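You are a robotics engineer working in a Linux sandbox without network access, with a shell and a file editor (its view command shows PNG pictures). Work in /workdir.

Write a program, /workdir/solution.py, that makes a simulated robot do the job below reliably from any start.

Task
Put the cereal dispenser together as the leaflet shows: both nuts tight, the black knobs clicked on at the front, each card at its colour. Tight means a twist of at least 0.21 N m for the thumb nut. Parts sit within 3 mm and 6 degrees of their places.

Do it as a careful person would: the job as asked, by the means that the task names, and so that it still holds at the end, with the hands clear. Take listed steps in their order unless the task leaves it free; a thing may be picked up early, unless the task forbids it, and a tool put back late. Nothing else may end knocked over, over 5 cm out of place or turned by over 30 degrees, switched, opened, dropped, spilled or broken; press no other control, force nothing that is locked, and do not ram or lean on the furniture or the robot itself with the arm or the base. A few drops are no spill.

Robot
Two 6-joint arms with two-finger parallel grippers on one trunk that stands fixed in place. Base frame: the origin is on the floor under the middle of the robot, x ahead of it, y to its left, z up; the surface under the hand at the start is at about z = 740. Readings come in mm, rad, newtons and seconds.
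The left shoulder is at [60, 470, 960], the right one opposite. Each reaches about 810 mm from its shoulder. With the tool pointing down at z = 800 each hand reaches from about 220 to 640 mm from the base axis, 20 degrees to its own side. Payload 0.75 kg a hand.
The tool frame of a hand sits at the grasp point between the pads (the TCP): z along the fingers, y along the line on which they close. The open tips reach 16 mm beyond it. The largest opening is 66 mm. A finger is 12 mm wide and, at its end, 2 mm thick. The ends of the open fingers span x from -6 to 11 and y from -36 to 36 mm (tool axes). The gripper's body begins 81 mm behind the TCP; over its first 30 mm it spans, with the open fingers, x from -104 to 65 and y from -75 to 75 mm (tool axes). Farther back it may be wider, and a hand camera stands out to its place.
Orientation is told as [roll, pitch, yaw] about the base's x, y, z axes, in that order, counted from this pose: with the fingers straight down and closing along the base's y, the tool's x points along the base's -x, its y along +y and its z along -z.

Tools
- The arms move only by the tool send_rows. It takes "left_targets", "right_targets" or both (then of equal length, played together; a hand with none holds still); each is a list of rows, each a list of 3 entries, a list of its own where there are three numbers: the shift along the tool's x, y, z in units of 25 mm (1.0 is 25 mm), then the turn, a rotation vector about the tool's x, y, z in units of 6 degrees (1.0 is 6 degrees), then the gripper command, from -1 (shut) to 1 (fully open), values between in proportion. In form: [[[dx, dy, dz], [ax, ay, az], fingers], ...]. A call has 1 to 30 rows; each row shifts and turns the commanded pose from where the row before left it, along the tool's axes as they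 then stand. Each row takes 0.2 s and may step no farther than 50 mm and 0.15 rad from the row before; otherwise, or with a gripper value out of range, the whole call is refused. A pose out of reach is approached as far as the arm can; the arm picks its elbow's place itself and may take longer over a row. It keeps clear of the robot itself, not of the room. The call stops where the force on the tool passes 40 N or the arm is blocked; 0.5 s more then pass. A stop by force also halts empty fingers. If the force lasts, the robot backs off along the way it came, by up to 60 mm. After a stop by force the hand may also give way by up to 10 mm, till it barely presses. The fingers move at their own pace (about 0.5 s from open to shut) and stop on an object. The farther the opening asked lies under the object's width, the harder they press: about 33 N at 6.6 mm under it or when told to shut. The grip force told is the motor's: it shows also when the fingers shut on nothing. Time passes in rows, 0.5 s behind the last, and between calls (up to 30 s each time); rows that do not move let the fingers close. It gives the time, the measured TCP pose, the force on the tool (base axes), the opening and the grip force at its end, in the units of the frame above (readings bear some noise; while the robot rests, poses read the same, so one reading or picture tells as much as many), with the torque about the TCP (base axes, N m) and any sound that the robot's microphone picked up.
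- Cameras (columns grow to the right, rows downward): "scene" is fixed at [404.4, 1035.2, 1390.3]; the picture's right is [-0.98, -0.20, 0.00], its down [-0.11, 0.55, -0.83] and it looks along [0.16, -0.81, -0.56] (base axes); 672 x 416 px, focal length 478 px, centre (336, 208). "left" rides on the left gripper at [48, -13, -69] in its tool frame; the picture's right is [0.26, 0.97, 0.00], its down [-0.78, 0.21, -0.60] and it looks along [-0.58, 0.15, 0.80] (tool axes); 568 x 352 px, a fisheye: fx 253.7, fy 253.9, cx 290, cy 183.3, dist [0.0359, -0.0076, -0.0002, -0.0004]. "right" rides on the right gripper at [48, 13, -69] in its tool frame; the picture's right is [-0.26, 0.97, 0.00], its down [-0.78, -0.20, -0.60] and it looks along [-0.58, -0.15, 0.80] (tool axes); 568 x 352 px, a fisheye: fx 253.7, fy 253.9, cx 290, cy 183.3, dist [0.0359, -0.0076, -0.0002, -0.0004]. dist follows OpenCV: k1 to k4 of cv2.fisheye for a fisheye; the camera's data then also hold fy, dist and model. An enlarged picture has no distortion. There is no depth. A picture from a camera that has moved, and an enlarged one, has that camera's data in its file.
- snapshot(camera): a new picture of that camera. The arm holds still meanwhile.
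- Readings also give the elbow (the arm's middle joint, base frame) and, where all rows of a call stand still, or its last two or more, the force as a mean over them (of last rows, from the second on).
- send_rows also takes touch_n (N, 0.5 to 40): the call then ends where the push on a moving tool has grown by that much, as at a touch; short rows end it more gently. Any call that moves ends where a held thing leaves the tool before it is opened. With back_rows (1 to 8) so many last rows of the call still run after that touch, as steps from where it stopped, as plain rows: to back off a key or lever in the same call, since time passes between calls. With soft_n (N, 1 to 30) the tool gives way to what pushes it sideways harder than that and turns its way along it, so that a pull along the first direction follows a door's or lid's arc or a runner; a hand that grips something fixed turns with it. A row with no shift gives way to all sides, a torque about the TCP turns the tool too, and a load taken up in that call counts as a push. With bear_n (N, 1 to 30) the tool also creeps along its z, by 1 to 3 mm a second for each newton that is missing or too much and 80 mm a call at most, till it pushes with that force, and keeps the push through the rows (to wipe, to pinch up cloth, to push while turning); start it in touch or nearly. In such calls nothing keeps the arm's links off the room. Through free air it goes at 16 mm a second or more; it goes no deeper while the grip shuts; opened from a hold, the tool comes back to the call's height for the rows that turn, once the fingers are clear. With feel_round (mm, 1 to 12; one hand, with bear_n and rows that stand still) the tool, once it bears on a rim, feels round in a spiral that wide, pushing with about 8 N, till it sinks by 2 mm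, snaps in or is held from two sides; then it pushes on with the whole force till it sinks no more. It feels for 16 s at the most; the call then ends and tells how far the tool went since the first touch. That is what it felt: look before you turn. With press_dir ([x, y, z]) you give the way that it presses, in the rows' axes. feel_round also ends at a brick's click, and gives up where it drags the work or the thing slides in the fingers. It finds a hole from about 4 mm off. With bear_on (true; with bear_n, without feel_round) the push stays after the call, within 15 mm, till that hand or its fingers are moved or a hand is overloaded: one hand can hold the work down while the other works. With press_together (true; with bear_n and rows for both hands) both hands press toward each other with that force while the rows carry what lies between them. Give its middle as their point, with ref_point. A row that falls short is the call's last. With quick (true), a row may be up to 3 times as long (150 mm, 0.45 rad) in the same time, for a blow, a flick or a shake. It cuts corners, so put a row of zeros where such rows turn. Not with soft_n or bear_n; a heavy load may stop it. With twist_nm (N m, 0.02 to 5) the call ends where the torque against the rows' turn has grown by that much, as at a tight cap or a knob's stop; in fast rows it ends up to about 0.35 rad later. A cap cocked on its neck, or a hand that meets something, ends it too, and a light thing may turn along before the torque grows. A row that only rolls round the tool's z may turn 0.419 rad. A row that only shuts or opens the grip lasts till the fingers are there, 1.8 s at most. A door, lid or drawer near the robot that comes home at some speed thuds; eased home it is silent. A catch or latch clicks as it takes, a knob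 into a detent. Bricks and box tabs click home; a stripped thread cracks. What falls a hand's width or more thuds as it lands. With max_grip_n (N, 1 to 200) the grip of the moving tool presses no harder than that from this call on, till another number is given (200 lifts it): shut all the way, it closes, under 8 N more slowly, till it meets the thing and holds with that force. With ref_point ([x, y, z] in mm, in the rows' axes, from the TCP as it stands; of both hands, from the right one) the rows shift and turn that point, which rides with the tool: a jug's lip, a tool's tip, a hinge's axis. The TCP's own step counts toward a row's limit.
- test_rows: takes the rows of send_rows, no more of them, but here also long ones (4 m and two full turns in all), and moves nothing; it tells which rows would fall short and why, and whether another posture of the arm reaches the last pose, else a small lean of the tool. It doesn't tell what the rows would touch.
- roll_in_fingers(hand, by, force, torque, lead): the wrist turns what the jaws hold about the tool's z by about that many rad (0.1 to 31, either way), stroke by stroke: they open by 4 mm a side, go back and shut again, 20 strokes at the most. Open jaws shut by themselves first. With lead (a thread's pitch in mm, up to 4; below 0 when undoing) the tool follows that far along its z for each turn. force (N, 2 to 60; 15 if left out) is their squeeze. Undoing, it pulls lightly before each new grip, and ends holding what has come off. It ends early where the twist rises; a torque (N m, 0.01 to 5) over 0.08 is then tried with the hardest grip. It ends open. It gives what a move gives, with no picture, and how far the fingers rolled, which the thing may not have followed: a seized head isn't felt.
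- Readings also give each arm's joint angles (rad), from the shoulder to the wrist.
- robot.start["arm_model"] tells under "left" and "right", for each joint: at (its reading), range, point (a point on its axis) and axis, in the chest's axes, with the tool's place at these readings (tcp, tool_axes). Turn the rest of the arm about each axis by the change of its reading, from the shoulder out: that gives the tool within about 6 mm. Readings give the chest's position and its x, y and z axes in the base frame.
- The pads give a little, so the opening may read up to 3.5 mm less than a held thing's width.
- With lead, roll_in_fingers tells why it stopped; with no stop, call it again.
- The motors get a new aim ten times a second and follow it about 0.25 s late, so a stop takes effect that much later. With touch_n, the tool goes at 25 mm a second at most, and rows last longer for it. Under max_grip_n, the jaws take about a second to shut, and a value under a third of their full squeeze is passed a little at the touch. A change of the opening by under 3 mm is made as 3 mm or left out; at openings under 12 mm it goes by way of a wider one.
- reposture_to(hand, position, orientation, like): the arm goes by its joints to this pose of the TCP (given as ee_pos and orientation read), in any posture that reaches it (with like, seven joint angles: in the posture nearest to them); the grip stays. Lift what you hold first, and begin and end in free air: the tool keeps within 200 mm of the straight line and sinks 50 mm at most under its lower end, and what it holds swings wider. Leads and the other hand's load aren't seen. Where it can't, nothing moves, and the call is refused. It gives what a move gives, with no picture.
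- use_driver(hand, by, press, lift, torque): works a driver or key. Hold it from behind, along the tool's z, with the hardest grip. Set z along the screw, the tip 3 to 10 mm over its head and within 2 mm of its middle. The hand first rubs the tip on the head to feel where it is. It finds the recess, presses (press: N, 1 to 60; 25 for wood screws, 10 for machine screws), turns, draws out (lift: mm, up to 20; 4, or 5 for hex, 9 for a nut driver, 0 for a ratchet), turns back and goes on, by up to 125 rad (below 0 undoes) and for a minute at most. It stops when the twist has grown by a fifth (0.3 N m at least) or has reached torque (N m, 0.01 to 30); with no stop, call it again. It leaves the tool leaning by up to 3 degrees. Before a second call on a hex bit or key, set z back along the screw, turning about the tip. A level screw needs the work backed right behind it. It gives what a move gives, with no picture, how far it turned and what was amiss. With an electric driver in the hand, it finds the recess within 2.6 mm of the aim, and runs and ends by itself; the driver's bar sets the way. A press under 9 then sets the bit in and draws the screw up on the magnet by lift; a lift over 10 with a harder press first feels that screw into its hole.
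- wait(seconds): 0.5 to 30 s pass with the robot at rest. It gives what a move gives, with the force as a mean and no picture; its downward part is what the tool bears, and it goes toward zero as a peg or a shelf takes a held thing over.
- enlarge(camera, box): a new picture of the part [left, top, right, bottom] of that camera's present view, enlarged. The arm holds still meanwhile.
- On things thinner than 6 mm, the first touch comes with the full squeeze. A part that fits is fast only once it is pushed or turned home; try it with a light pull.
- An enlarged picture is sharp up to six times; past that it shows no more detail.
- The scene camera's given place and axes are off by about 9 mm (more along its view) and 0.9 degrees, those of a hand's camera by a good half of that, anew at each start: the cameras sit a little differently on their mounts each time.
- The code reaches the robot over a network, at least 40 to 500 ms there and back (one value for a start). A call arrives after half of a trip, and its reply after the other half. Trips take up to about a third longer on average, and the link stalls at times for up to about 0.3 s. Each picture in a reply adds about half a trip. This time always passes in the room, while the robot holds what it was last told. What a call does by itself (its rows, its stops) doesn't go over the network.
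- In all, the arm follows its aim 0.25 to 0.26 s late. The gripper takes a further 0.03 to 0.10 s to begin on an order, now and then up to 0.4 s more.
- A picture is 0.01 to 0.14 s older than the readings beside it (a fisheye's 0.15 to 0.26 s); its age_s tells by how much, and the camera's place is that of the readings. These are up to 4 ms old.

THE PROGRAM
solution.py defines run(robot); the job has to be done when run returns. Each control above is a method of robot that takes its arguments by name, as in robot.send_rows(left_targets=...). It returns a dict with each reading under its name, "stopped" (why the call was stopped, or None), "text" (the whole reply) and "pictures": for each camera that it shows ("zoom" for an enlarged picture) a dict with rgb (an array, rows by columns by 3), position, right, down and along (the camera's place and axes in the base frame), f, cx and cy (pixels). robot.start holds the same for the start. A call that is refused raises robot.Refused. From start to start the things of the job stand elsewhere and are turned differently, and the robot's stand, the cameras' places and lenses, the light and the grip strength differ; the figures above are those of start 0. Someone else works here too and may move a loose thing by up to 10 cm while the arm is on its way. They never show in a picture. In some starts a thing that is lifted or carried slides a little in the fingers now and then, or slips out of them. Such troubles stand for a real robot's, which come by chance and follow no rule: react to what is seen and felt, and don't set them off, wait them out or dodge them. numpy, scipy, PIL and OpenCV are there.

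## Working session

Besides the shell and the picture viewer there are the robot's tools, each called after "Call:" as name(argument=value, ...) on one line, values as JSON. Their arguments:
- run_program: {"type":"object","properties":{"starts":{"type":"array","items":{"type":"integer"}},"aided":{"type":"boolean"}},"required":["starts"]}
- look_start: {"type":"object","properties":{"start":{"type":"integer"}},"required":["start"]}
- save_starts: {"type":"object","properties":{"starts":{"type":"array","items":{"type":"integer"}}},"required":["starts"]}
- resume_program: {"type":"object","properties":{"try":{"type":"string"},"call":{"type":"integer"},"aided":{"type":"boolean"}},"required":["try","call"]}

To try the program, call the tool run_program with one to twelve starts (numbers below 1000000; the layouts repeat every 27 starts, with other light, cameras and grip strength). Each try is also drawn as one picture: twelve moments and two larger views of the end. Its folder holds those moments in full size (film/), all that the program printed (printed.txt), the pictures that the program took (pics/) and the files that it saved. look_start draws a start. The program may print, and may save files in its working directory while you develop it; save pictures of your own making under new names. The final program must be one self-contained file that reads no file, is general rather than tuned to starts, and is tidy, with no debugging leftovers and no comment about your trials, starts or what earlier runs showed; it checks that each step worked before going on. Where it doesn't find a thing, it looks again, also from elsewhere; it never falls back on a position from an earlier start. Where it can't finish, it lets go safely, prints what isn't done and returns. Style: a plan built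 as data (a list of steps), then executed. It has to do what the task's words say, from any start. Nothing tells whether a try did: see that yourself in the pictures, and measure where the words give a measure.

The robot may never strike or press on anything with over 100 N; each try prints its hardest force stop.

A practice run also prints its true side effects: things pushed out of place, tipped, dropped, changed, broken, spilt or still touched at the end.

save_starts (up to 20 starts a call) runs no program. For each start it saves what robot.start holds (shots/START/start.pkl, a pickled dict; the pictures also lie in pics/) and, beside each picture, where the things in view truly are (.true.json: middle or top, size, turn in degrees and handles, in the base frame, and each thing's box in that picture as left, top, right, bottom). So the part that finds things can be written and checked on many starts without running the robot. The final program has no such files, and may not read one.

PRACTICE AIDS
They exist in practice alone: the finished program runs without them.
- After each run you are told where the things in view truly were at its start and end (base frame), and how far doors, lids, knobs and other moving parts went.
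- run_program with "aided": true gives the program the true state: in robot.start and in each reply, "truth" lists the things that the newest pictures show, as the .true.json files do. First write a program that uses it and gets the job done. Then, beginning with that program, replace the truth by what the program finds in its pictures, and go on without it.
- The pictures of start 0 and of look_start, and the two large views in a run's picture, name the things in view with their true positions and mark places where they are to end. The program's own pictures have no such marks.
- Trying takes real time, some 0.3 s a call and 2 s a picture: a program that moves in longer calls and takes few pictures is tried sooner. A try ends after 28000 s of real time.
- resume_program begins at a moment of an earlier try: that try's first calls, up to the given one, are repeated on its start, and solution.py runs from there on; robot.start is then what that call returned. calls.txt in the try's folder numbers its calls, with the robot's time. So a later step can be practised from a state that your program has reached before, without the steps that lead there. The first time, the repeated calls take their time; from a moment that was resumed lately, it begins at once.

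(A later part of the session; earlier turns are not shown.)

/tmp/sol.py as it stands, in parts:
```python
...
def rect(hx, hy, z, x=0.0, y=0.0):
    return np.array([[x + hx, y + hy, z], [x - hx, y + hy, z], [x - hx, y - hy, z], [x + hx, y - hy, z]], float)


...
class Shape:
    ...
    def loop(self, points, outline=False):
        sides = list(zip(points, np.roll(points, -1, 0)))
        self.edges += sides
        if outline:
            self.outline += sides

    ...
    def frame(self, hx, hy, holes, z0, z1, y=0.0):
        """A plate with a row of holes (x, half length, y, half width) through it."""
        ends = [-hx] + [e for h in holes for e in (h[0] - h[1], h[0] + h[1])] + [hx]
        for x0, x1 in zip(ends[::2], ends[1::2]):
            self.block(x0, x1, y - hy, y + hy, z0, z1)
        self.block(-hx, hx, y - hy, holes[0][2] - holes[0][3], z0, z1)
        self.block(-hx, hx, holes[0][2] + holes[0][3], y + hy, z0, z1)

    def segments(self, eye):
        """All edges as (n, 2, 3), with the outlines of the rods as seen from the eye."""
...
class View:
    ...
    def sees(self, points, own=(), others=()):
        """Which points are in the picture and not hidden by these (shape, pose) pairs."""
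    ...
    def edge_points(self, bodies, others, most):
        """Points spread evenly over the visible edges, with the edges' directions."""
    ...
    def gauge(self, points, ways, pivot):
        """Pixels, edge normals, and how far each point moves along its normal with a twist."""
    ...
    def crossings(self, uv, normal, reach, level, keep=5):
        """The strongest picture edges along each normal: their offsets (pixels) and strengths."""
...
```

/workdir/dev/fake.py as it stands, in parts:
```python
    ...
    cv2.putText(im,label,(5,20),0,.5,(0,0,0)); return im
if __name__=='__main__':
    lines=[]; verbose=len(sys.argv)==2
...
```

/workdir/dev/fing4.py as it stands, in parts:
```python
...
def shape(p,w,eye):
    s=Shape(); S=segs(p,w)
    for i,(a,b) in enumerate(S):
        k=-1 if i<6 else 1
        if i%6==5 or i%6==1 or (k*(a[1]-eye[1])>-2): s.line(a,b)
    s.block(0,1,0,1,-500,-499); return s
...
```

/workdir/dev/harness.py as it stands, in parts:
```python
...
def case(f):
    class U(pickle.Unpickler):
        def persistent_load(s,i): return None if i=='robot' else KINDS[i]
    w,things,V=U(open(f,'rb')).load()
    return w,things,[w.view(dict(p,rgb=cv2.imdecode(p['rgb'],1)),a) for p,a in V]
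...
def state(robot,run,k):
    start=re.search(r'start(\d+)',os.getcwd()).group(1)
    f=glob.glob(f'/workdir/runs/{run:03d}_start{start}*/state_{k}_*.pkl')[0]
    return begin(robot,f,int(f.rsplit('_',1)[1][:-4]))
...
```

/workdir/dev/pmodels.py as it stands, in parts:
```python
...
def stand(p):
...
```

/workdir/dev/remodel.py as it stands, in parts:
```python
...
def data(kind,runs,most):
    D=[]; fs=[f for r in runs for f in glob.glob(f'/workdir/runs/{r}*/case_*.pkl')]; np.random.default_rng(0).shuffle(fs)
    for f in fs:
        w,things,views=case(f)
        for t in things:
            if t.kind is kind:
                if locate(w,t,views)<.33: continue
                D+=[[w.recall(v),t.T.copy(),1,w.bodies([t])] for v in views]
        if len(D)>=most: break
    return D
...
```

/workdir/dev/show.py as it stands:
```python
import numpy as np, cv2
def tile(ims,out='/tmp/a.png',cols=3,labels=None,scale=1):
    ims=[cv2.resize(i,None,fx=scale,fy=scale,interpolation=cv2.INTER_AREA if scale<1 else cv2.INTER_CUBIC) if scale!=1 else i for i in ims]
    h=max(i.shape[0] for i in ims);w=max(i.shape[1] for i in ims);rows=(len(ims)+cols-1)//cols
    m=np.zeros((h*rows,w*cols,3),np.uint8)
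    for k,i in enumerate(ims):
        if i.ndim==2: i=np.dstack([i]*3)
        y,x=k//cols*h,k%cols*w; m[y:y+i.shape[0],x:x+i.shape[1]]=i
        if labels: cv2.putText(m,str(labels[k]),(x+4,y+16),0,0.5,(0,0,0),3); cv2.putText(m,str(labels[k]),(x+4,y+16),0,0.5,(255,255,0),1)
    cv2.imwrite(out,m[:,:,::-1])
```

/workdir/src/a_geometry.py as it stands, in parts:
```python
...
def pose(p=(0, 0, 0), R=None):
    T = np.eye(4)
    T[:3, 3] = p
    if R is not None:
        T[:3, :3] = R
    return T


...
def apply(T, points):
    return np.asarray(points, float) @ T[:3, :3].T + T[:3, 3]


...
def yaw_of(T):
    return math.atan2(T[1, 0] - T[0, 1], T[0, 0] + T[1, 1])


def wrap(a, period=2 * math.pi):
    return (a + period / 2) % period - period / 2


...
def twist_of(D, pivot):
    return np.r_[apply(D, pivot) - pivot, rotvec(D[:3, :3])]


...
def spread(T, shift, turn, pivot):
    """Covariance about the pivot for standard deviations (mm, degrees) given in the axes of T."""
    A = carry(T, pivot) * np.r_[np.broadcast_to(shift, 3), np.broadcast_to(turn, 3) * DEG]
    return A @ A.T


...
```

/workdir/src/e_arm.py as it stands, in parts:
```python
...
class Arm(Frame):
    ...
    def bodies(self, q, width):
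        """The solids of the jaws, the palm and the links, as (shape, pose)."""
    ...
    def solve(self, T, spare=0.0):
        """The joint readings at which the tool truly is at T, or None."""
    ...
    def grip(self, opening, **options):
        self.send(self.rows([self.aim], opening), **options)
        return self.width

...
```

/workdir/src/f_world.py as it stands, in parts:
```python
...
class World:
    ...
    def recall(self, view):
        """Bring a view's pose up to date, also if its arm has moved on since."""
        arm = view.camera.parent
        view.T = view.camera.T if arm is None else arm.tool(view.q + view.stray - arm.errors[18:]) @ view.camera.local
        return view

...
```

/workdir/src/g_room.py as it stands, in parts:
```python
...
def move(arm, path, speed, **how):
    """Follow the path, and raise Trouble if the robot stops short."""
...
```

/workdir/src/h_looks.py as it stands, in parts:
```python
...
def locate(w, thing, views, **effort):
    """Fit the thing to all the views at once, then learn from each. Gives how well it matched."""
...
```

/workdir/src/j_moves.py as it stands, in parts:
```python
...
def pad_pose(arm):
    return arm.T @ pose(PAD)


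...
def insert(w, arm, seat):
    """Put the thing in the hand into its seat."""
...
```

View /tmp/a.png

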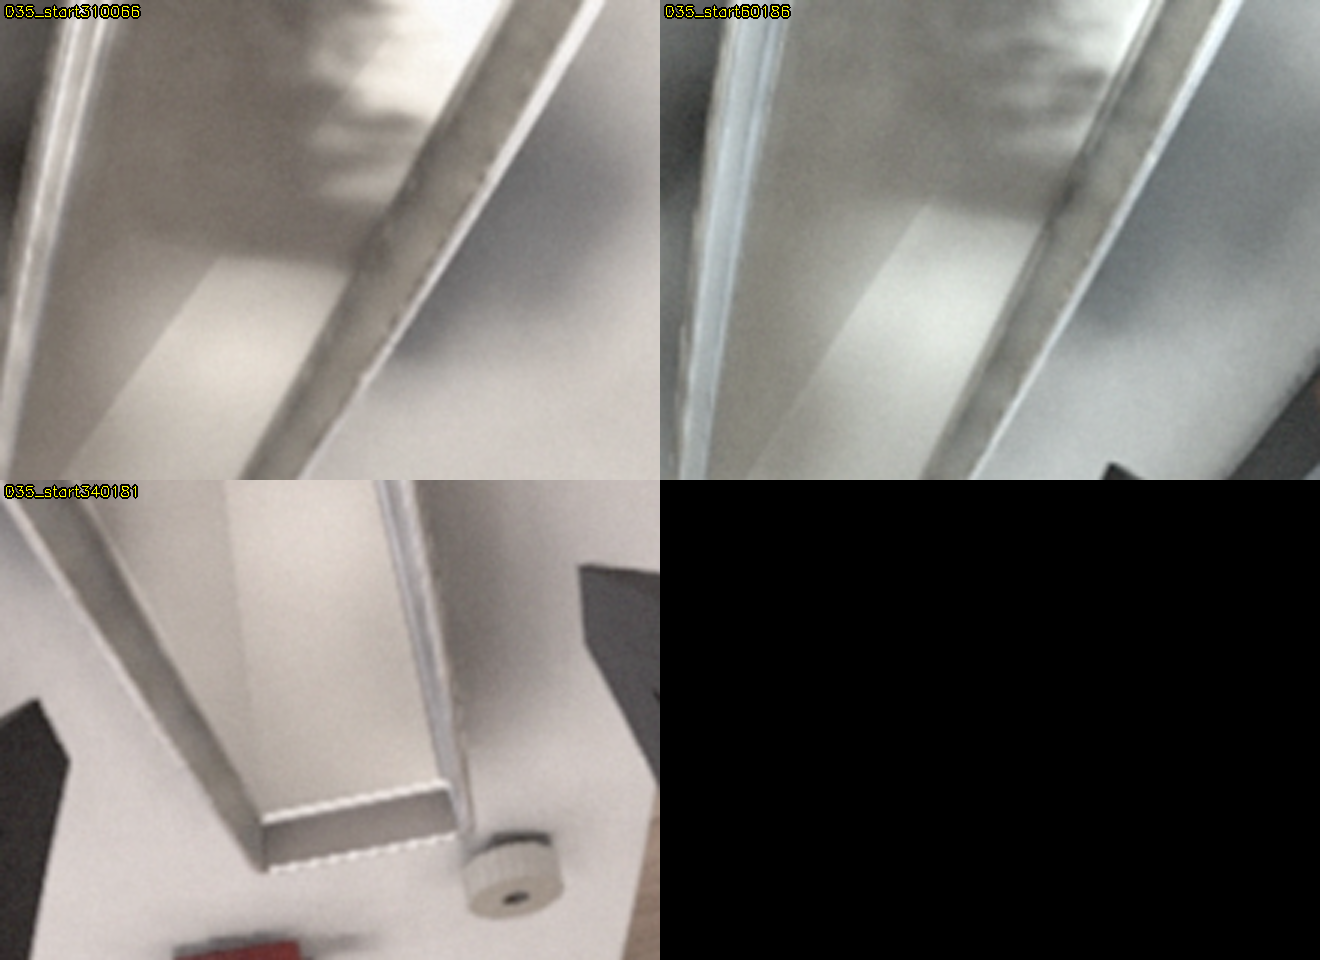

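```bash
cd /workdir; cat > dev/panfit.py <<'E'
from harness import *
def f(p):
    s=Shape()
    s.loop(rect(p['ox'],p['oy'],p['oz']))
    s.loop(rect(p['ix'],p['iy'],p['iz']),True)
    s.loop(rect(p['bx'],p['by'],p['bz']))
    s.loop(rect(p['fx'],p['fy'],p['fz']))
    s.frame(99.8,28,[(0,98.5,0,26.5)],0.5,16.8)
    return s
def gather():
    D=[]
    for d in sorted(glob.glob('/workdir/runs/03[1245]_*')):
        st=[glob.glob(d+f'/state_{k}_*.pkl') for k in (2,5)]
        if not all(st) or d.endswith(('035_start31','035_start6')): continue
        a,b=[int(x[0].rsplit('_',1)[1][:-4]) for x in st]
        for c in sorted(glob.glob(d+'/case_*.pkl')):
            n=int(c[-8:-4])
            if a-1<=n<=b:
                w,things,views=case(c); stand=w.of(STAND)[0]; pan=w.of(PAN)[0]
                if stand not in things: continue
                locate(w,stand,views)
                for v in views:
                    w.recall(v)
                    r=fit([v],[stand.body],stand.middle,spread(stand.T,1.,.5,stand.middle),w.bodies([stand]),starts=4)
                    if r.match>.5 and r.count>150:
                        T=r.move@stand.T@pose((0,20.5,7))
                        if len(v.edge_points([(PAN.shape,T)],w.bodies([pan]),700)[0])>120: D.append([v,T,1,w.bodies([pan])])
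    return D
if __name__=='__main__':
    D=gather(); print(len(D),sum(d[0].camera.parent is None for d in D))
    p=dict(ox=99.7,oy=27.8,oz=17.3,ix=98,iy=26,iz=17.3,bx=99.7,by=28,bz=1.8,fx=97.2,fy=24.8,fz=3.3); p0=dict(p); keys=list(p)
    T0=[d[1] for d in D]
    for it in range(7):
        H=np.eye(len(keys))*.3; g=np.array([.3*(p0[k]-p[k]) for k in keys]); sh=f(p); shs=[f({**p,k:p[k]+.01}) for k in keys]
        for d,T in zip(D,T0):
            v,_,m,others=d; c=apply(T,sh.middle)
            r=fit([v],[(sh,T)],c,spread(T,(1,1,.1),(.05,.05,.4),c),others,starts=4); T=d[1]=r.move@T; d[2]=r.match
            if r.count<40: continue
            eye=apply(inv(T),v.T[:3,3]); S=sh.segments(eye); dS=[(x.segments(eye)-S)/.01 for x in shs]
            ln=norm(S[:,1]-S[:,0],axis=1); e=np.concatenate([[i]*max(1,int(l/2)) for i,l in enumerate(ln)]); fr=np.concatenate([(np.arange(max(1,int(l/2)))+.5)/max(1,int(l/2)) for l in ln])[:,None]
            P=apply(T,S[e,0]*(1-fr)+S[e,1]*fr); ok=v.sees(P,[(sh,T)],others); e,fr,P=e[ok],fr[ok],P[ok]
            if len(P)<10: continue
            W=(S[e,1]-S[e,0])@T[:3,:3].T; uv,n,J=v.gauge(P,W,c)
            Jp=np.array([(((x[e,0]*(1-fr)+x[e,1]*fr)@T[:3,:3].T)*J[:,:3]).sum(1) for x in dS]).T
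            off,st=v.crossings(uv,n,14,0); px=norm(J[:,:3],axis=1); wd=np.hypot(.7,px*max(.25,.7*.65**it))
            w=(st*np.exp(-.5*(off/wd[:,None])**2))**2; tot=w.sum(1); pull=(w*off).sum(1)/(tot+1e-9); w=tot/(tot+.05)/np.hypot(1,.2*px)**2*.1
            A=np.c_[J,Jp]; HH=(A.T*w)@A+np.diag([.5,.5,30]+[3e5,3e5,3000]+[0]*len(keys)); gg=(A.T*w)@pull
            K=np.linalg.solve(HH[:6,:6],HH[:6,6:]); H+=HH[6:,6:]-HH[6:,:6]@K; g+=gg[6:]-K.T@gg[:6]
        dp=np.linalg.solve(H,g)*1.2
        for k,x in zip(keys,dp): p[k]+=x
        print(' '.join(f'{k} {p[k]:.1f}' for k in keys),np.mean([d[2] for d in D]).round(3),flush=True)
    print(np.sqrt(np.diag(np.linalg.inv(H))).round(2))
E
cd dev; time python3 panfit.py
```

```text
287 31
ox 99.9 oy 27.2 oz 17.3 ix 98.2 iy 26.1 iz 17.4 bx 99.8 by 28.4 bz 1.8 fx 97.3 fy 24.4 fz 3.7 0.565
ox 100.1 oy 26.8 oz 17.3 ix 98.3 iy 26.4 iz 17.5 bx 100.0 by 27.9 bz 3.1 fx 97.5 fy 24.2 fz 3.9 0.579
ox 100.4 oy 26.4 oz 17.2 ix 98.5 iy 26.5 iz 17.4 bx 100.2 by 28.3 bz 3.3 fx 97.9 fy 24.3 fz 3.9 0.675
ox 100.6 oy 26.4 oz 17.2 ix 98.7 iy 26.5 iz 17.3 bx 100.4 by 27.7 bz 3.6 fx 98.2 fy 24.3 fz 3.9 0.749
ox 100.7 oy 26.4 oz 17.2 ix 98.7 iy 26.5 iz 17.3 bx 100.5 by 28.0 bz 3.9 fx 98.4 fy 24.3 fz 3.8 0.751
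ox 100.8 oy 26.4 oz 17.1 ix 98.7 iy 26.5 iz 17.2 bx 100.4 by 28.5 bz 4.1 fx 98.6 fy 24.4 fz 3.7 0.755
ox 100.8 oy 26.4 oz 17.1 ix 98.7 iy 26.5 iz 17.2 bx 100.4 by 28.5 bz 4.0 fx 98.7 fy 24.4 fz 3.7 0.757
[0.05 0.02 0.05 0.05 0.02 0.05 0.09 0.71 0.79 0.07 0.04 0.06]
real	1m23.722s
user	1m21.998s
sys	0m1.212s
```

```bash
cd /workdir; cat > dev/panev.py <<'E'
from panfit import *
def mk(loops):
    s=Shape()
    for l in loops: s.loop(rect(*l))
    s.frame(99.8,28,[(0,98.9,0,26.7)],0.5,16.8)
    return s
I=(98.6,26.4,17.2);O=(100,28,17);B=(99.8,28,1.5);Fl=(98,24.6,3.6)
M=dict(cur=PAN.shape,inner=mk([I,B,Fl]),both=mk([I,O,B,Fl]),nofloor=mk([I,B]),both_nf=mk([I,O,B]),mid=mk([(99,26.9,17.4),B,Fl]))
def ev(D,label):
  for name,sh in M.items():
    E=[];rng=np.random.default_rng(0)
    for v,T,_,others in D:
        c=apply(T,sh.middle); Tp=T@pose(rng.normal(size=3)*[1,1,2])
        r=fit([v],[(sh,Tp)],c,spread(T,(2,2,3),(.7,.7,.7),c),others,starts=12)
        E.append([*twist_of(inv(T)@r.move@Tp,sh.middle)*F,r.match])
    E=np.array(E); print(label,name,len(E),'med',np.median(E,0).round(2),'rms',np.sqrt((E**2).mean(0)).round(2)[:6],'z90',np.percentile(E[:,2],[5,95]).round(1),flush=True)
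D=gather()
near=[d for d in D if d[0].camera.parent and norm(d[0].T[:3,3]-d[1][:3,3])<190]
ev(near[:70],'near'); ev([d for d in D if d[0].camera.parent and not any(d is x for x in near)][:70],'far'); ev([d for d in D if not d[0].camera.parent],'scene')
E
cd dev; time python3 panev.py
```

```text
near cur 69 med [ 0.38  0.09 -0.47  0.44 -0.03 -0.04  0.87] rms [1.47 1.03 1.31 0.57 0.37 0.26] z90 [-1.4  0.9]
near inner 69 med [ 0.23 -0.65 -0.32  0.97 -0.1  -0.15  0.8 ] rms [1.72 2.09 2.34 1.07 0.35 0.31] z90 [-2.3  4.8]
near both 69 med [-0.21  0.01  0.42 -0.16 -0.06 -0.01  0.65] rms [1.54 1.21 1.51 0.46 0.3  0.26] z90 [-2.3  2.1]
near nofloor 69 med [-0.17 -1.26  0.05  0.21  0.02  0.01  0.92] rms [1.39 1.54 1.07 0.27 0.26 0.27] z90 [-0.7  2.2]
near both_nf 69 med [-0.62  0.25  0.22 -0.09 -0.    0.01  0.61] rms [1.63 1.22 1.63 0.33 0.24 0.21] z90 [-2.6  1.9]
near mid 69 med [ 1.53 -1.91  2.21  0.15 -0.   -0.01  0.85] rms [2.21 2.24 2.53 0.51 0.39 0.34] z90 [-2.3  3.8]
far cur 70 med [-0.02  0.03 -0.21 -0.39 -0.03 -0.12  0.71] rms [1.51 1.31 1.01 0.84 0.26 0.32] z90 [-1.9  1.1]
far inner 70 med [ 0.21 -0.77  0.51  0.19 -0.04 -0.    0.78] rms [1.49 1.53 1.12 0.6  0.27 0.34] z90 [-1.   2.4]
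far both 70 med [ 0.86  0.21 -0.07 -0.49 -0.11 -0.12  0.6 ] rms [1.47 1.2  0.94 0.66 0.31 0.41] z90 [-2.   1.3]
far nofloor 70 med [ 0.12 -0.82  0.4  -0.04 -0.14 -0.15  0.88] rms [1.18 1.54 1.02 0.32 0.32 0.37] z90 [-0.6  1.7]
far both_nf 70 med [ 0.85  0.12 -0.1  -0.54 -0.09 -0.08  0.59] rms [1.3  1.3  1.09 0.73 0.3  0.36] z90 [-1.9  1.6]
far mid 70 med [ 1.1   0.47 -0.55 -0.32 -0.18 -0.19  0.77] rms [1.79 1.4  1.57 0.62 0.37 0.45] z90 [-2.5  2.9]
scene cur 31 med [ 0.39 -0.74 -0.18 -0.38 -0.04 -0.11  0.76] rms [1.24 0.99 2.35 1.   0.31 0.22] z90 [-2.   4.1]
scene inner 31 med [-0.27 -1.64  0.82  0.26  0.05 -0.04  0.79] rms [1.15 1.7  2.19 0.66 0.39 0.19] z90 [-0.7  4.4]
scene both 31 med [-0.37 -1.58  1.42 -0.    0.13  0.04  0.62] rms [0.96 1.54 2.34 0.86 0.38 0.26] z90 [-1.6  4.9]
scene nofloor 31 med [ 0.11 -1.35  1.16  0.43 -0.03 -0.06  0.89] rms [1.62 1.65 2.74 0.6  0.29 0.19] z90 [-3.7  4.1]
scene both_nf 31 med [-0.46 -1.27  2.01  0.05  0.06 -0.03  0.64] rms [1.33 1.57 2.92 0.73 0.35 0.16] z90 [-3.7  4.2]
scene mid 31 med [ 0.71 -0.9  -2.04 -0.35 -0.12 -0.13  0.82] rms [1.47 1.25 2.9  0.54 0.36 0.23] z90 [-4.6  3.5]
real	0m54.585s
user	0m53.492s
sys	0m1.014s
```

```bash
cd /workdir; cat > dev/panev2.py <<'E'
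from panfit import *
def mk(loops):
    s=Shape()
    for l in loops: s.loop(rect(*l))
    s.frame(99.8,28,[(0,98.9,0,26.7)],0.5,16.8)
    return s
I=(98.5,26.3,17.2);O=(99.6,27.7,17.6);B=(99.8,28,1.5);Fl=(98,24.6,3.6)
M=dict(cur=PAN.shape,inner=mk([I,B,Fl]),nofloor=mk([I,B]),both=mk([I,O,B,Fl]),two=mk([I,I,O,B,Fl]),two_nf=mk([I,I,O,B]))
R={k:[] for k in M}
for d in sorted(glob.glob('/workdir/runs/03[1245]_*')):
    st=glob.glob(d+f'/state_2_*.pkl'); last=int(st[0].rsplit('_',1)[1][:-4]) if st else 330
    seq=[]
    for c in sorted(glob.glob(d+'/case_*.pkl')):
        n=int(c[-8:-4])
        if n>last or not (os.path.exists(f'{d}/v{n:04d}_pan.jpg') or os.path.exists(f'{d}/v{n:04d}_stand.jpg')): continue
        w,things,views=case(c); pan=w.of(PAN)[0]
        if pan not in things: continue
        if pan.parent not in w.arms:
            seq=[]; continue
        arm=pan.parent; v=views[0]
        if len(seq)>=3 or v.camera.parent is not arm: continue
        T=arm.T@inv(pan.grip.pose); pad=pad_pose(arm); cov=spread(pad,(2.5,.3,4),(.6,2,.6),pad[:3,3])
        row={}
        for k,sh in M.items():
            r=fit([v],[(sh,T)],pad[:3,3],cov,w.bodies([pan]),starts=24)
            row[k]=[*twist_of(inv(arm.T)@r.move@T@pan.grip.pose,PAD)*F,r.match]
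            R[k].append(row[k]+[row[k][2]-seq[-1][k][2] if seq else np.nan])
        seq.append(row)
        if d.endswith(('5_start31','4_start35','5_start6')): print(d[-11:],n,len(views),' | '.join(f'{k} {row[k][0]:4.1f} {row[k][1]:4.1f} {row[k][2]:4.1f} {row[k][6]:.2f}' for k in M))
for k,E in R.items():
    E=np.array(E); print(k,len(E),'med',np.nanmedian(E,0).round(2),'std',np.nanstd(E,0).round(2))
E
cd dev; time python3 panev2.py
```

```text
034_start35 158 2 cur -2.9  0.1  2.2 0.63 | inner  0.5 -0.3 -1.8 0.65 | nofloor  1.5 -0.4 -1.9 0.83 | both  0.6 -0.3 -1.8 0.62 | two  0.8 -0.3 -1.8 0.66 | two_nf  1.4 -0.3 -1.9 0.73
034_start35 160 1 cur -4.2 -0.0  2.7 0.78 | inner -0.3  0.1 -3.7 0.61 | nofloor  1.1 -0.5 -1.8 0.90 | both -2.5  0.5  0.3 0.65 | two  0.4 -0.5 -1.8 0.67 | two_nf  1.5 -0.5 -1.8 0.80
034_start35 215 1 cur -5.6 -0.0  1.7 0.82 | inner -2.6  0.3  1.6 0.61 | nofloor  2.6 -0.6 -2.6 0.89 | both -3.8  0.1  1.8 0.65 | two -1.0  0.5 -0.5 0.66 | two_nf  2.9 -0.5 -2.5 0.78
034_start35 218 1 cur -2.1  0.1 -2.9 0.60 | inner  1.6 -0.3 -6.5 0.65 | nofloor  2.5 -0.4 -6.7 0.81 | both  1.7 -0.3 -6.7 0.60 | two  1.9 -0.3 -6.7 0.65 | two_nf  2.6 -0.4 -6.8 0.71
034_start35 237 2 cur -0.7  0.6 -0.7 0.68 | inner  2.7  0.2 -5.1 0.60 | nofloor  2.7  0.2 -5.0 0.86 | both  1.8 -0.1 -3.1 0.64 | two  1.6 -0.1 -3.1 0.67 | two_nf  1.6 -0.1 -3.0 0.77
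034_start35 242 3 cur -3.9  0.3 -5.3 0.60 | inner -0.8 -0.1 -9.2 0.61 | nofloor -0.4 -0.1 -9.4 0.77 | both -0.4 -0.1 -9.1 0.57 | two -0.2 -0.1 -9.3 0.62 | two_nf -0.1 -0.1 -9.3 0.68
034_start35 246 3 cur -5.2  0.2 -5.6 0.62 | inner -1.6 -0.1 -8.8 0.59 | nofloor -2.7  0.0 -9.3 0.76 | both -0.6 -0.1 -9.0 0.63 | two -0.4 -0.1 -9.2 0.65 | two_nf -0.7 -0.1 -9.1 0.72
035_start31 73 1 cur -3.3  1.1  1.0 0.64 | inner  2.6  0.0 -3.9 0.60 | nofloor -0.6  0.1 -3.7 0.78 | both  1.2 -0.0 -3.2 0.57 | two  2.7  0.0 -4.0 0.61 | two_nf  3.1 -0.0 -4.2 0.64
035_start31 75 1 cur -1.7 -0.3 -0.9 0.59 | inner -2.9 -0.2  0.3 0.55 | nofloor  0.7  0.2 -3.2 0.78 | both -2.6 -0.3 -0.3 0.61 | two -3.7 -0.3  0.3 0.60 | two_nf -4.4 -0.3  0.5 0.66
035_start31 276 1 cur  0.0 -0.4  0.8 0.57 | inner  0.9  0.2 -1.7 0.59 | nofloor  2.4  0.2 -1.5 0.74 | both -0.8 -0.3  1.1 0.59 | two  2.3  0.0 -1.5 0.58 | two_nf  5.5  0.0 -1.7 0.65
035_start31 282 3 cur -2.3  0.5 -6.0 0.62 | inner  2.8  0.3 -9.0 0.62 | nofloor  1.1 -0.1 -9.6 0.75 | both  1.8  0.2 -8.3 0.55 | two  3.1  0.2 -8.9 0.61 | two_nf  4.0  0.2 -9.2 0.67
035_start31 286 3 cur -0.3  0.6 -6.6 0.67 | inner  2.0  0.2 -8.6 0.62 | nofloor  1.4  0.2 -8.6 0.77 | both  3.4  0.2 -9.0 0.65 | two  3.0  0.2 -8.9 0.67 | two_nf  2.7  0.2 -8.8 0.73
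035_start31 310 1 cur -4.1 -0.2  4.9 0.63 | inner  3.1 -0.5 -0.5 0.57 | nofloor  0.0 -0.3 -3.6 0.70 | both -0.9  0.2  1.0 0.47 | two -1.1  0.1  0.9 0.47 | two_nf -0.1  0.1  0.3 0.54
035_start31 315 3 cur -4.8 -0.0 -1.8 0.62 | inner  2.8 -0.2 -7.4 0.55 | nofloor -1.4 -0.1 -9.9 0.65 | both  1.6 -0.1 -7.4 0.48 | two  2.7 -0.1 -7.6 0.51 | two_nf -1.7 -0.0 -9.8 0.53
035_start31 319 3 cur -3.9 -0.0 -1.9 0.62 | inner  3.0 -0.4 -6.2 0.55 | nofloor -1.8  0.4 -7.7 0.66 | both  2.4 -0.1 -7.7 0.50 | two  2.8 -0.1 -7.4 0.51 | two_nf  2.5 -0.0 -7.6 0.49
035_start31 345 1 cur -1.1 -0.1  1.4 0.58 | inner  3.2 -0.4 -3.3 0.56 | nofloor  3.2  0.1 -6.7 0.72 | both  1.9 -0.3 -3.0 0.53 | two  2.4 -0.3 -3.2 0.53 | two_nf  2.4 -0.3 -3.3 0.55
035_start31 350 3 cur -3.9  0.1  2.8 0.61 | inner  2.7 -0.4 -3.2 0.52 | nofloor  3.0  0.3 -7.2 0.69 | both -0.9 -0.0 -2.2 0.47 | two -0.2 -0.5 -4.0 0.49 | two_nf -1.9  0.2 -1.6 0.52
035_start31 354 3 cur -0.8 -0.2 -2.6 0.56 | inner  0.0  0.0 -6.6 0.53 | nofloor  5.6 -0.0 -8.5 0.80 | both  0.5 -0.2 -3.0 0.49 | two  0.8 -0.3 -6.0 0.49 | two_nf  1.4 -0.4 -6.3 0.56
/035_start6 195 1 cur -0.0  0.1 -0.5 0.55 | inner -1.8  0.2 -5.5 0.56 | nofloor -2.4  0.1 -5.6 0.76 | both -0.3 -0.0 -4.9 0.56 | two  0.4 -0.0 -5.4 0.57 | two_nf  0.7 -0.0 -5.6 0.62
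/035_start6 200 3 cur -4.3 -0.1 -1.0 0.53 | inner -0.9 -0.5 -6.0 0.57 | nofloor  2.1 -0.4 -6.6 0.73 | both -1.5 -0.2 -4.8 0.60 | two -0.9 -0.1 -5.2 0.62 | two_nf -0.6 -0.2 -5.3 0.69
/035_start6 204 3 cur -3.4 -0.2 -1.5 0.51 | inner -1.5 -0.1 -5.0 0.58 | nofloor -2.2 -0.1 -4.8 0.75 | both -1.2 -0.1 -5.0 0.61 | two -1.3 -0.1 -5.0 0.63 | two_nf -1.3 -0.1 -5.0 0.71
cur 86 med [-1.72  0.02  0.78  0.08 -0.37 -0.01  0.62 -0.62] std [2.   0.34 2.64 0.48 0.91 0.42 0.07 2.6 ]
inner 86 med [ 0.2  -0.01 -1.51 -0.01 -0.16  0.01  0.57 -0.57] std [2.43 0.32 2.93 0.52 0.92 0.45 0.05 2.6 ]
nofloor 86 med [ 1.09  0.1  -3.4  -0.05  0.38  0.11  0.76 -1.01] std [2.28 0.35 2.75 0.16 0.78 0.46 0.06 2.19]
both 86 med [ 0.33 -0.07 -1.2  -0.01 -0.18  0.04  0.56 -0.21] std [2.06 0.23 2.78 0.38 0.58 0.4  0.05 2.39]
two 86 med [ 1.05 -0.06 -1.81 -0.08 -0.03  0.11  0.58 -0.43] std [2.14 0.31 2.7  0.29 0.69 0.4  0.05 2.52]
two_nf 86 med [ 1.64 -0.03 -1.99 -0.04 -0.14  0.1   0.65 -0.11] std [2.17 0.31 2.73 0.17 0.71 0.4  0.07 2.65]
real	0m17.616s
user	0m17.423s
sys	0m0.140s
```

```bash
cd /workdir; cat > /tmp/t.py <<'E'
import sys; sys.path.insert(0,'dev')
from harness import *
from show import tile
ims=[];lab=[]
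for d,ns in (('035_start31',(276,282)),('034_start35',(215,218))):
    for n in ns:
        w,things,views=case(f'runs/{d}/case_{n:04d}.pkl')
        v=views[0]; im=(255*(v.rgb/255.)**.7).astype(np.uint8)[60:330,130:470]
        im=cv2.resize(im,None,fx=2.2,fy=2.2,interpolation=cv2.INTER_CUBIC)
        for x in range(0,im.shape[1],100): im[::6,x]=(255,0,0)
        for y in range(0,im.shape[0],100): im[y,::6]=(255,0,0)
        ims.append(im); lab.append(f'{d} {n}')
tile(ims,'/tmp/a.png',2,lab)
E
python3 /tmp/t.py; W=200 dev/lg 035_start31 'in hand|gripped' | grep -v ' pan ' | awk '{printf "%s %s %s %s %s %s %s | ", $1,$3,$5,$6,$7,$8,$9} NR%6==0{print ""}' | head -20
```

```text
==       | [52 gripped right tilt 10 miss 0.7 | [54 in bridge [-0.2 -0.1 1.1 0.1 | [57 in bridge [-0.3 -0.1 1.2 -0.2 | [92 gripped right tilt 50 miss 1.2 | [113 gripped right tilt 50 miss 1.8 | 
[134 gripped left tilt 0 miss 0.6 | [136 in wheel [0.8 -0.1 1.1 -0.6 | [138 in wheel [0.7 -0.1 1.3 -0.6 | [153 gripped right tilt 50 miss 0.4 | [176 gripped left tilt 0 miss 2.0 | [179 in chute [0.5 -0.2 -1.4 0.8 | 
[181 in chute [0.5 -0.2 -1.4 0.9 | [195 gripped left tilt 0 miss 0.5 | [197 in knob [1.4 -0.2 0.1 -1.1 | [199 in knob [1.5 -0.2 0. -1. | [215 gripped right tilt 50 miss 0.5 | [237 gripped left tilt 50 miss 0.9 | 
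[256 gripped right tilt 50 miss 0.4 | [404 gripped right tilt 10 miss 0.8 | [406 in card [0.5 0.1 1.4 -0.4 | [411 in card [1.3 0.2 2.3 0.6 | [414 in card [1.8 0.1 1.8 -0.1 | [417 in card [1.5 0.2 1.3 0.5 | 
[427 in card [1.9 0.1 2.3 -0.4 | [441 gripped right tilt 0 miss 1.3 | [443 in card [1.1 0.2 0.8 -1.9 | [447 in card [0.7 -0. -1.6 -0.1 | [450 in card [0. -0. -2. -0.3 | [461 in card [0.1 0. -1.1 -0.5 | 
[484 gripped right tilt 20 miss 2.5 | [486 in bridge [-1. -0. 2.3 0.6 | [492 in bridge [-1. -0.1 2.4 0.8 | [496 in bridge [-1. -0.1 2.5 0.8 | [520 in bridge [-1. -0. 2.3 0.7 | [524 in bridge [-1. -0.1 2.5 0.7 | 
[539 in bridge [-1. -0. 2.4 0.7 | [552 gripped left tilt 0 miss 0.6 | [554 in nut [-0.2 -0.5 0.6 -0.1 | [559 in nut [-0.2 -0.4 0.6 -0.4 | [562 in nut [-0.2 -0.4 0.7 -0.4 | [590 in nut [-0.3 -0.4 0.3 -0.5 | 
[619 in nut [-0.3 -0.4 0.1 -0.6 | [639 in nut [0. -0.4 -0.7 -0.9 | [650 gripped right tilt 0 miss 0.8 | [652 in nut [0.2 0.2 -1. -0. | [657 in nut [0.4 0.3 -1.1 0. | [660 in nut [-0.3 0.3 0.1 0.1 | 
[670 in nut [0.1 0.3 -0.5 0.2 | [887 gripped left tilt 20 miss 0.4 | [890 in chute [-0.8 -0. -0.1 -0.3 | [895 in chute [-1. -0. 0.1 -0. | [898 in chute [-0.9 -0. -0. 0.1 | [906 in chute [-1.1 -0. 0.1 0.1 | 
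[921 gripped right tilt 10 miss 1.2 | [923 in chute [-0.9 -0. -0.3 0. | [928 in chute [-1.3 -0.1 0. 0.3 | [931 in chute [-1.2 -0.1 -0. 0.3 | [943 in chute [-1.3 -0.1 -0.1 0.2 | [957 gripped left tilt 20 miss 0.5 | 
[959 in wheel [0.2 0. -0.5 -0.4 | [965 in wheel [-0.1 0. -0.3 -0.8 | [968 in wheel [0. 0. -0.7 -0.3 | [981 in wheel [0.1 0. -1.2 -0. | [993 gripped right tilt 10 miss 0.8 | [995 in wheel [0. -0.3 0.4 0.5 | 
[1000 in wheel [0.2 -0.1 -0. 1.4 | [1003 in wheel [0.3 -0.1 0.1 1.4 | [1017 in wheel [1. 0. -0.7 1.7 | [1030 gripped left tilt 0 miss 0.7 | [1032 in knob [1.1 -0.2 1.4 -0.5 | [1039 in knob [0.5 -0.1 2.7 0.2 | 
[1043 in knob [0.5 -0.2 2.6 0.3 | [1053 in knob [0.6 -0.1 2.8 0.2 | [1071 in knob [0.4 -0.2 2.7 0.4 | [1088 gripped right tilt 0 miss 0.4 | [1090 in knob [0.7 -0.1 -0.4 0.2 | [1098 in knob [0.3 -0.1 0.7 -0.4 | 
[1102 in knob [0.2 -0.1 0.8 -0.2 | [1111 in knob [0.1 -0.1 0.8 -0.5 | [1130 in knob [0.6 -0.1 0.2 -0.1 | [1147 gripped right tilt 20 miss 0.8 | [1149 in hopper [0.8 0. 1.6 0.1 | [1153 in hopper [0.8 -0. 2.7 0.6 | 
[1156 in hopper [0.8 -0. 3. 0.7 | [1161 in hopper [0.6 -0.1 1.8 0.7 | [1176 gripped left tilt 20 miss 1.6 | [1178 in hopper [1.9 -0. 1.7 1.2 | [1184 in hopper [2.1 -0.2 1.1 0.5 | [1188 in hopper [2.2 -0.2 0.3 0.3 | 
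[1207 in hopper [2.2 -0.3 0.7 0.5 | [1223 gripped left tilt 30 miss 1.1 | [1226 in lid [-1.3 0.3 -0.3 -0.1 | [1232 in lid [-0.8 0.3 -0.4 -0.2 | [1236 in lid [-1.2 0.3 -0.5 -0.1 | [1244 in lid [-1.3 0.4 -0.4 -0.1 | 
[1257 in lid [-1.3 0.4 -0.3 -0. | [1269 gripped right tilt 20 miss 0.6 | [1271 in lid [0.3 0.1 1.3 0.2 | [1276 in lid [0.1 -0. 0.9 0. | [1279 in lid [0.1 -0.1 0.9 -0.4 | [1291 in lid [0.2 -0.1 1.1 0.2 | 
```

View /tmp/a.png

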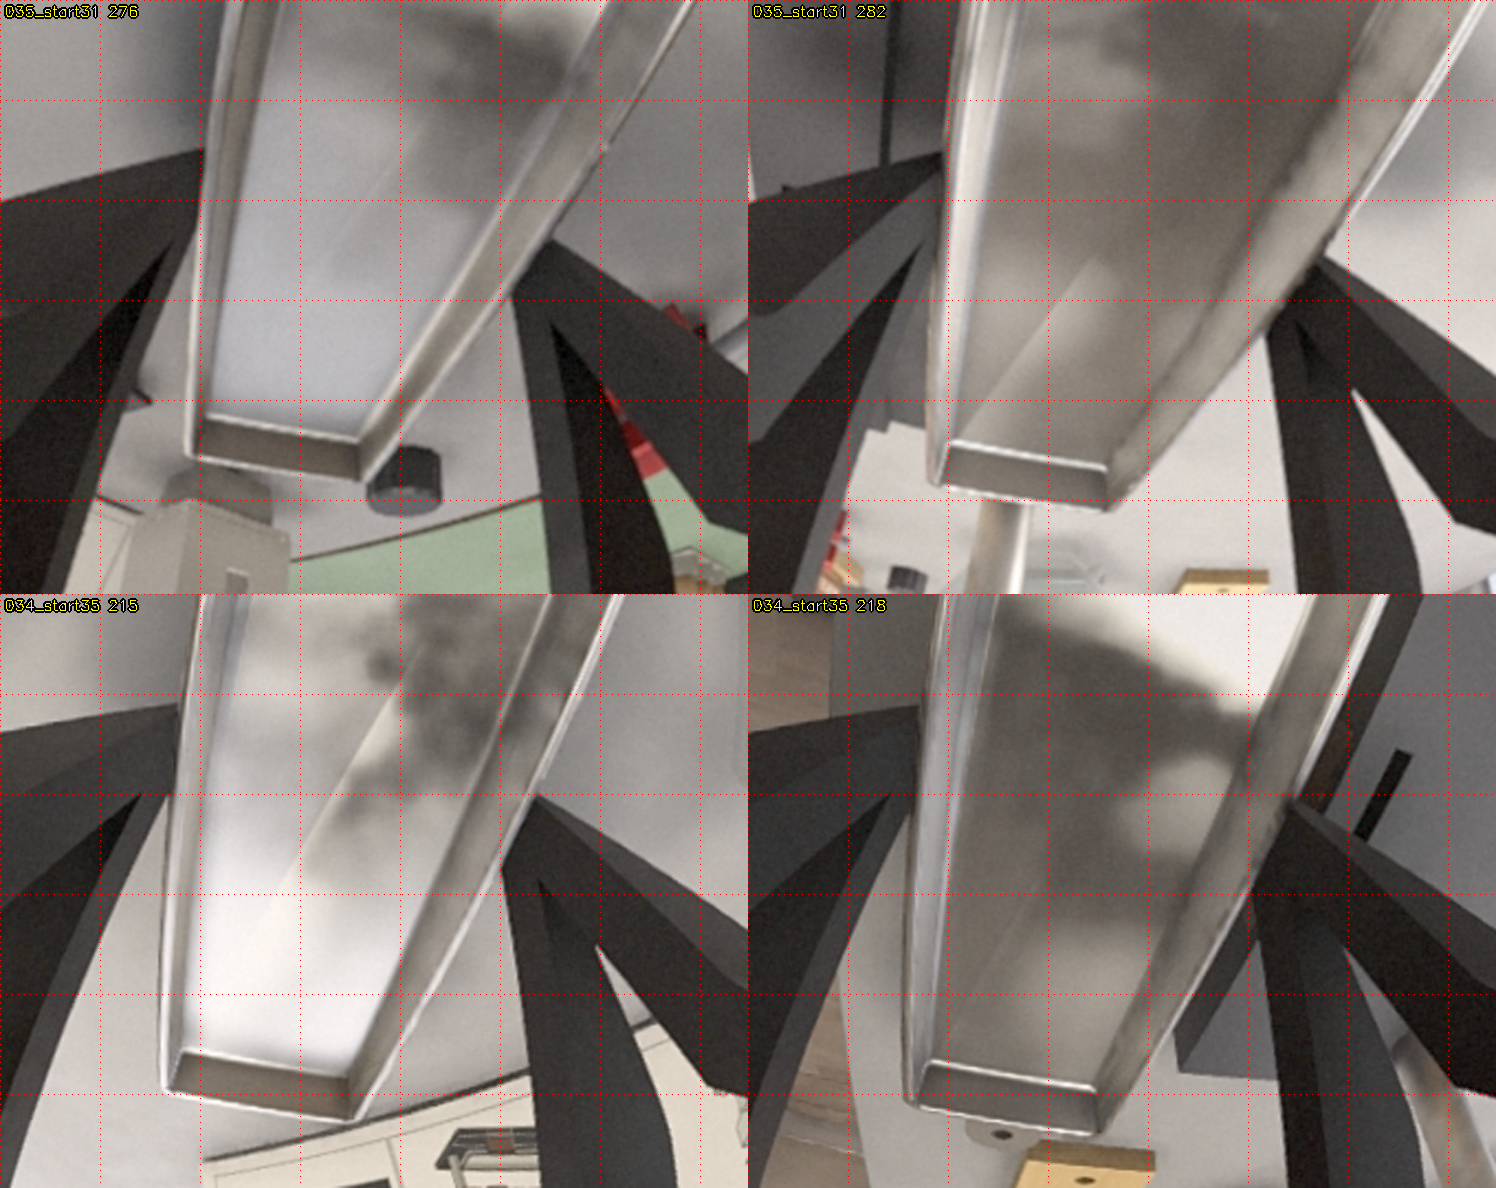

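```bash
cd /workdir; cat > dev/panev3.py <<'E'
from panfit import *
def mk(loops):
    s=Shape()
    for l in loops: s.loop(rect(*l))
    s.frame(99.8,28,[(0,98.9,0,26.7)],0.5,16.8)
    return s
I=(98.5,26.3,17.2);O=(99.6,27.7,17.6);B=(99.8,28,1.5);Fl=(98,24.6,3.6)
sh=mk([I,I,O,B,Fl])
for d in sorted(glob.glob('/workdir/runs/0[23]*_*'))[-40:]:
    st=glob.glob(d+f'/state_2_*.pkl'); last=int(st[0].rsplit('_',1)[1][:-4]) if st else 330
    seq=[];out=[]
    for c in sorted(glob.glob(d+'/case_*.pkl')):
        n=int(c[-8:-4])
        if n>last or not (os.path.exists(f'{d}/v{n:04d}_pan.jpg') or os.path.exists(f'{d}/v{n:04d}_stand.jpg')): continue
        try: w,things,views=case(c)
        except Exception: continue
        pan=w.of(PAN)[0]
        if pan not in things: continue
        if pan.parent not in w.arms:
            seq=[]; continue
        arm=pan.parent; v=views[0]
        if len(seq)>=4 or v.camera.parent is not arm: continue
        T=arm.T@inv(pan.grip.pose); pad=pad_pose(arm); cov=spread(pad,(2.5,.3,4),(.6,2,.6),pad[:3,3])
        r=fit([v],[(sh,T)],pad[:3,3],cov,w.bodies([pan]),starts=24)
        z=(twist_of(inv(arm.T)@r.move@T@pan.grip.pose,PAD)*F)[2]
        if not seq: out.append(f'| {arm.side[0]}{pan.grip.tilt} {arm.squeeze:.0f}N'); y0=yaw_of(pan.T)
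        if len(seq)==1: out.append(f'(t{wrap(yaw_of(pan.T)-y0)/DEG:.0f})')
        seq.append(z); out.append(f'{z:.0f}')
    if out: print(d[-11:],*out)
E
cd dev; python3 panev3.py; cd ..;  W=200 dev/lg 035_start6 'pan' | tail -12
```

```text
025_start28 | r0 31N -3 (t-3) -3 | l20 31N -1 (t2) -2 -2 -1
025_start33 | l20 27N -4 (t1) -8 -8 -8
025_start36 | r0 31N -4 (t-45) -3
025_start38 | r10 33N 0 (t1) 1 1 -0
025_start46 | r0 30N -5 (t0) -4 | r20 29N -3 (t0) -2 -3 -3
026_start28 | r0 31N -2 (t-3) -2 | l20 32N -2 (t-2) -2 -2 -2
026_start30 | l20 30N -4 (t159) -2 | l20 30N -0 (t-166) -3 -3 -1
026_start33 | r10 27N -2 (t2) -2 -2 -2
026_start36 | r0 30N -2 (t-45) -0 | r10 31N 3 (t-135) -0 -3 0
026_start38 | r10 34N 0 (t-1) 1 -3 -0
026_start46 | r0 29N -5 (t0) -3 | r20 29N -1 (t-2) -0 -0 -0
031_start13 | l0 24N -3 (t75) -3 | l10 24N -2 (t-76) -3 -3 -2
031_start17 | l10 33N -0 (t-2) 2 0 1
031_start18 | r10 29N -2 (t-8) -2 -1 -2
031_start20 | r0 33N 1 (t-19) -1 | r20 33N -1 (t17) 1 -1 -1
031_start21 | l20 31N -3 (t-9) -3 -5 -6
031_start23 | l0 32N -0 (t75) -5 | l0 32N -1 (t14) 2 | l10 32N 0 (t-90) -2 -1 -1
034_start21 | l20 31N -3 (t-7) -3 -5 -3
034_start35 | l0 26N -2 (t37) -2 | l0 26N -0 (t-45) -7 | l20 26N -3 (t0) -9 -9 -9
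034_start37 | l20 28N -1 (t3) -1 -3 -1
034_start41 | l10 33N -2 (t76) 1 | l20 33N -1 (t-75) -2 -3 -2
034_start47 | r10 32N -1 (t-94) 1 | r20 33N -1 (t93) -2 -4 -2
034_start49 | l10 33N -1 (t90) 1 | l10 33N 0 (t-87) -1 -1 -2
035_start19 | r0 33N -0 (t-0) 1 | r20 32N -2 (t0) -5 -5 -6
035_start31 | l20 33N -4 (t120) 0 | l10 33N -1 (t-119) -9 -9 -9 | r10 32N 1 (t2) -8 -7 -8 | r20 32N -3 (t2) -4 -6 -6
035_start34 | r20 33N -3 (t0) -4 -5 -5
035_start35 | r0 26N -1 (t-67) 1 | r10 26N 1 (t63) -1 -1 -1
035_start49 | l10 33N -3 (t88) -1 | l10 33N 3 (t-90) 1 1 2
/035_start6 | l20 33N -5 (t3) -5 -5 -5
[195 401s] in hand pan [0.3 0.1 -0.7 0.1 -0.2 -0.6] [0.35]
[200 412s] in hand pan [-4.9 0.2 -1.2 1.1 -1.3 -0.4] [0.61 0.49]
[200 412s] check fit pan [-7.14 0.87 26. 1.33 1.32 -0.66]
[204 415s] in hand pan [-5.4 0.1 -2.1 2.2 -0.9 -1.3] [0.64 0.49]
[204 415s] check fit pan [-2.75 -0.81 16.73 0.93 -0.23 0.79]
[208 419s] in hand pan [-5.1 0. -2.4 2.7 -1. -1.2] [0.7 0.5]
[208 419s] check fit pan [1.77 0.91 9.3 0.38 -0.12 -0.38]
[219 432s] in hand pan [-5.1 -0.1 -2. 1.7 -0.9 -0.9] [0.7 0.59]
[219 432s] check fit pan [1.55 0.23 2.96 -0.73 -0.15 0.39]
[224 438s] placed pan [-0.17 -0.63 1.9 -0.92 -0.85 0.56] 0.57
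[1141 1975s] END bri[453,-8,105,93] sta[432,-9,0,-87] lid[450,48,260,93] lid[455,-66,260,93] rac[345,-474,0,-86] whe[447,-66,128,-86] chu[450,49,93,93] chu[457,-67,93,94] whe[439,45,128,-87] pan[453,-
[1145 1975s] FINAL board[0,20,111]0/0 chute[-58,21,135]0/0 chute[57,21,135]1/0 hopper[-57,21,218]0/0 hopper[57,20,218]0/0 pan[-2,20,17]1/1 lid[-57,21,276]0/0 lid[57,20,276]0/0 card[-59,-54,29]0/0 card
```

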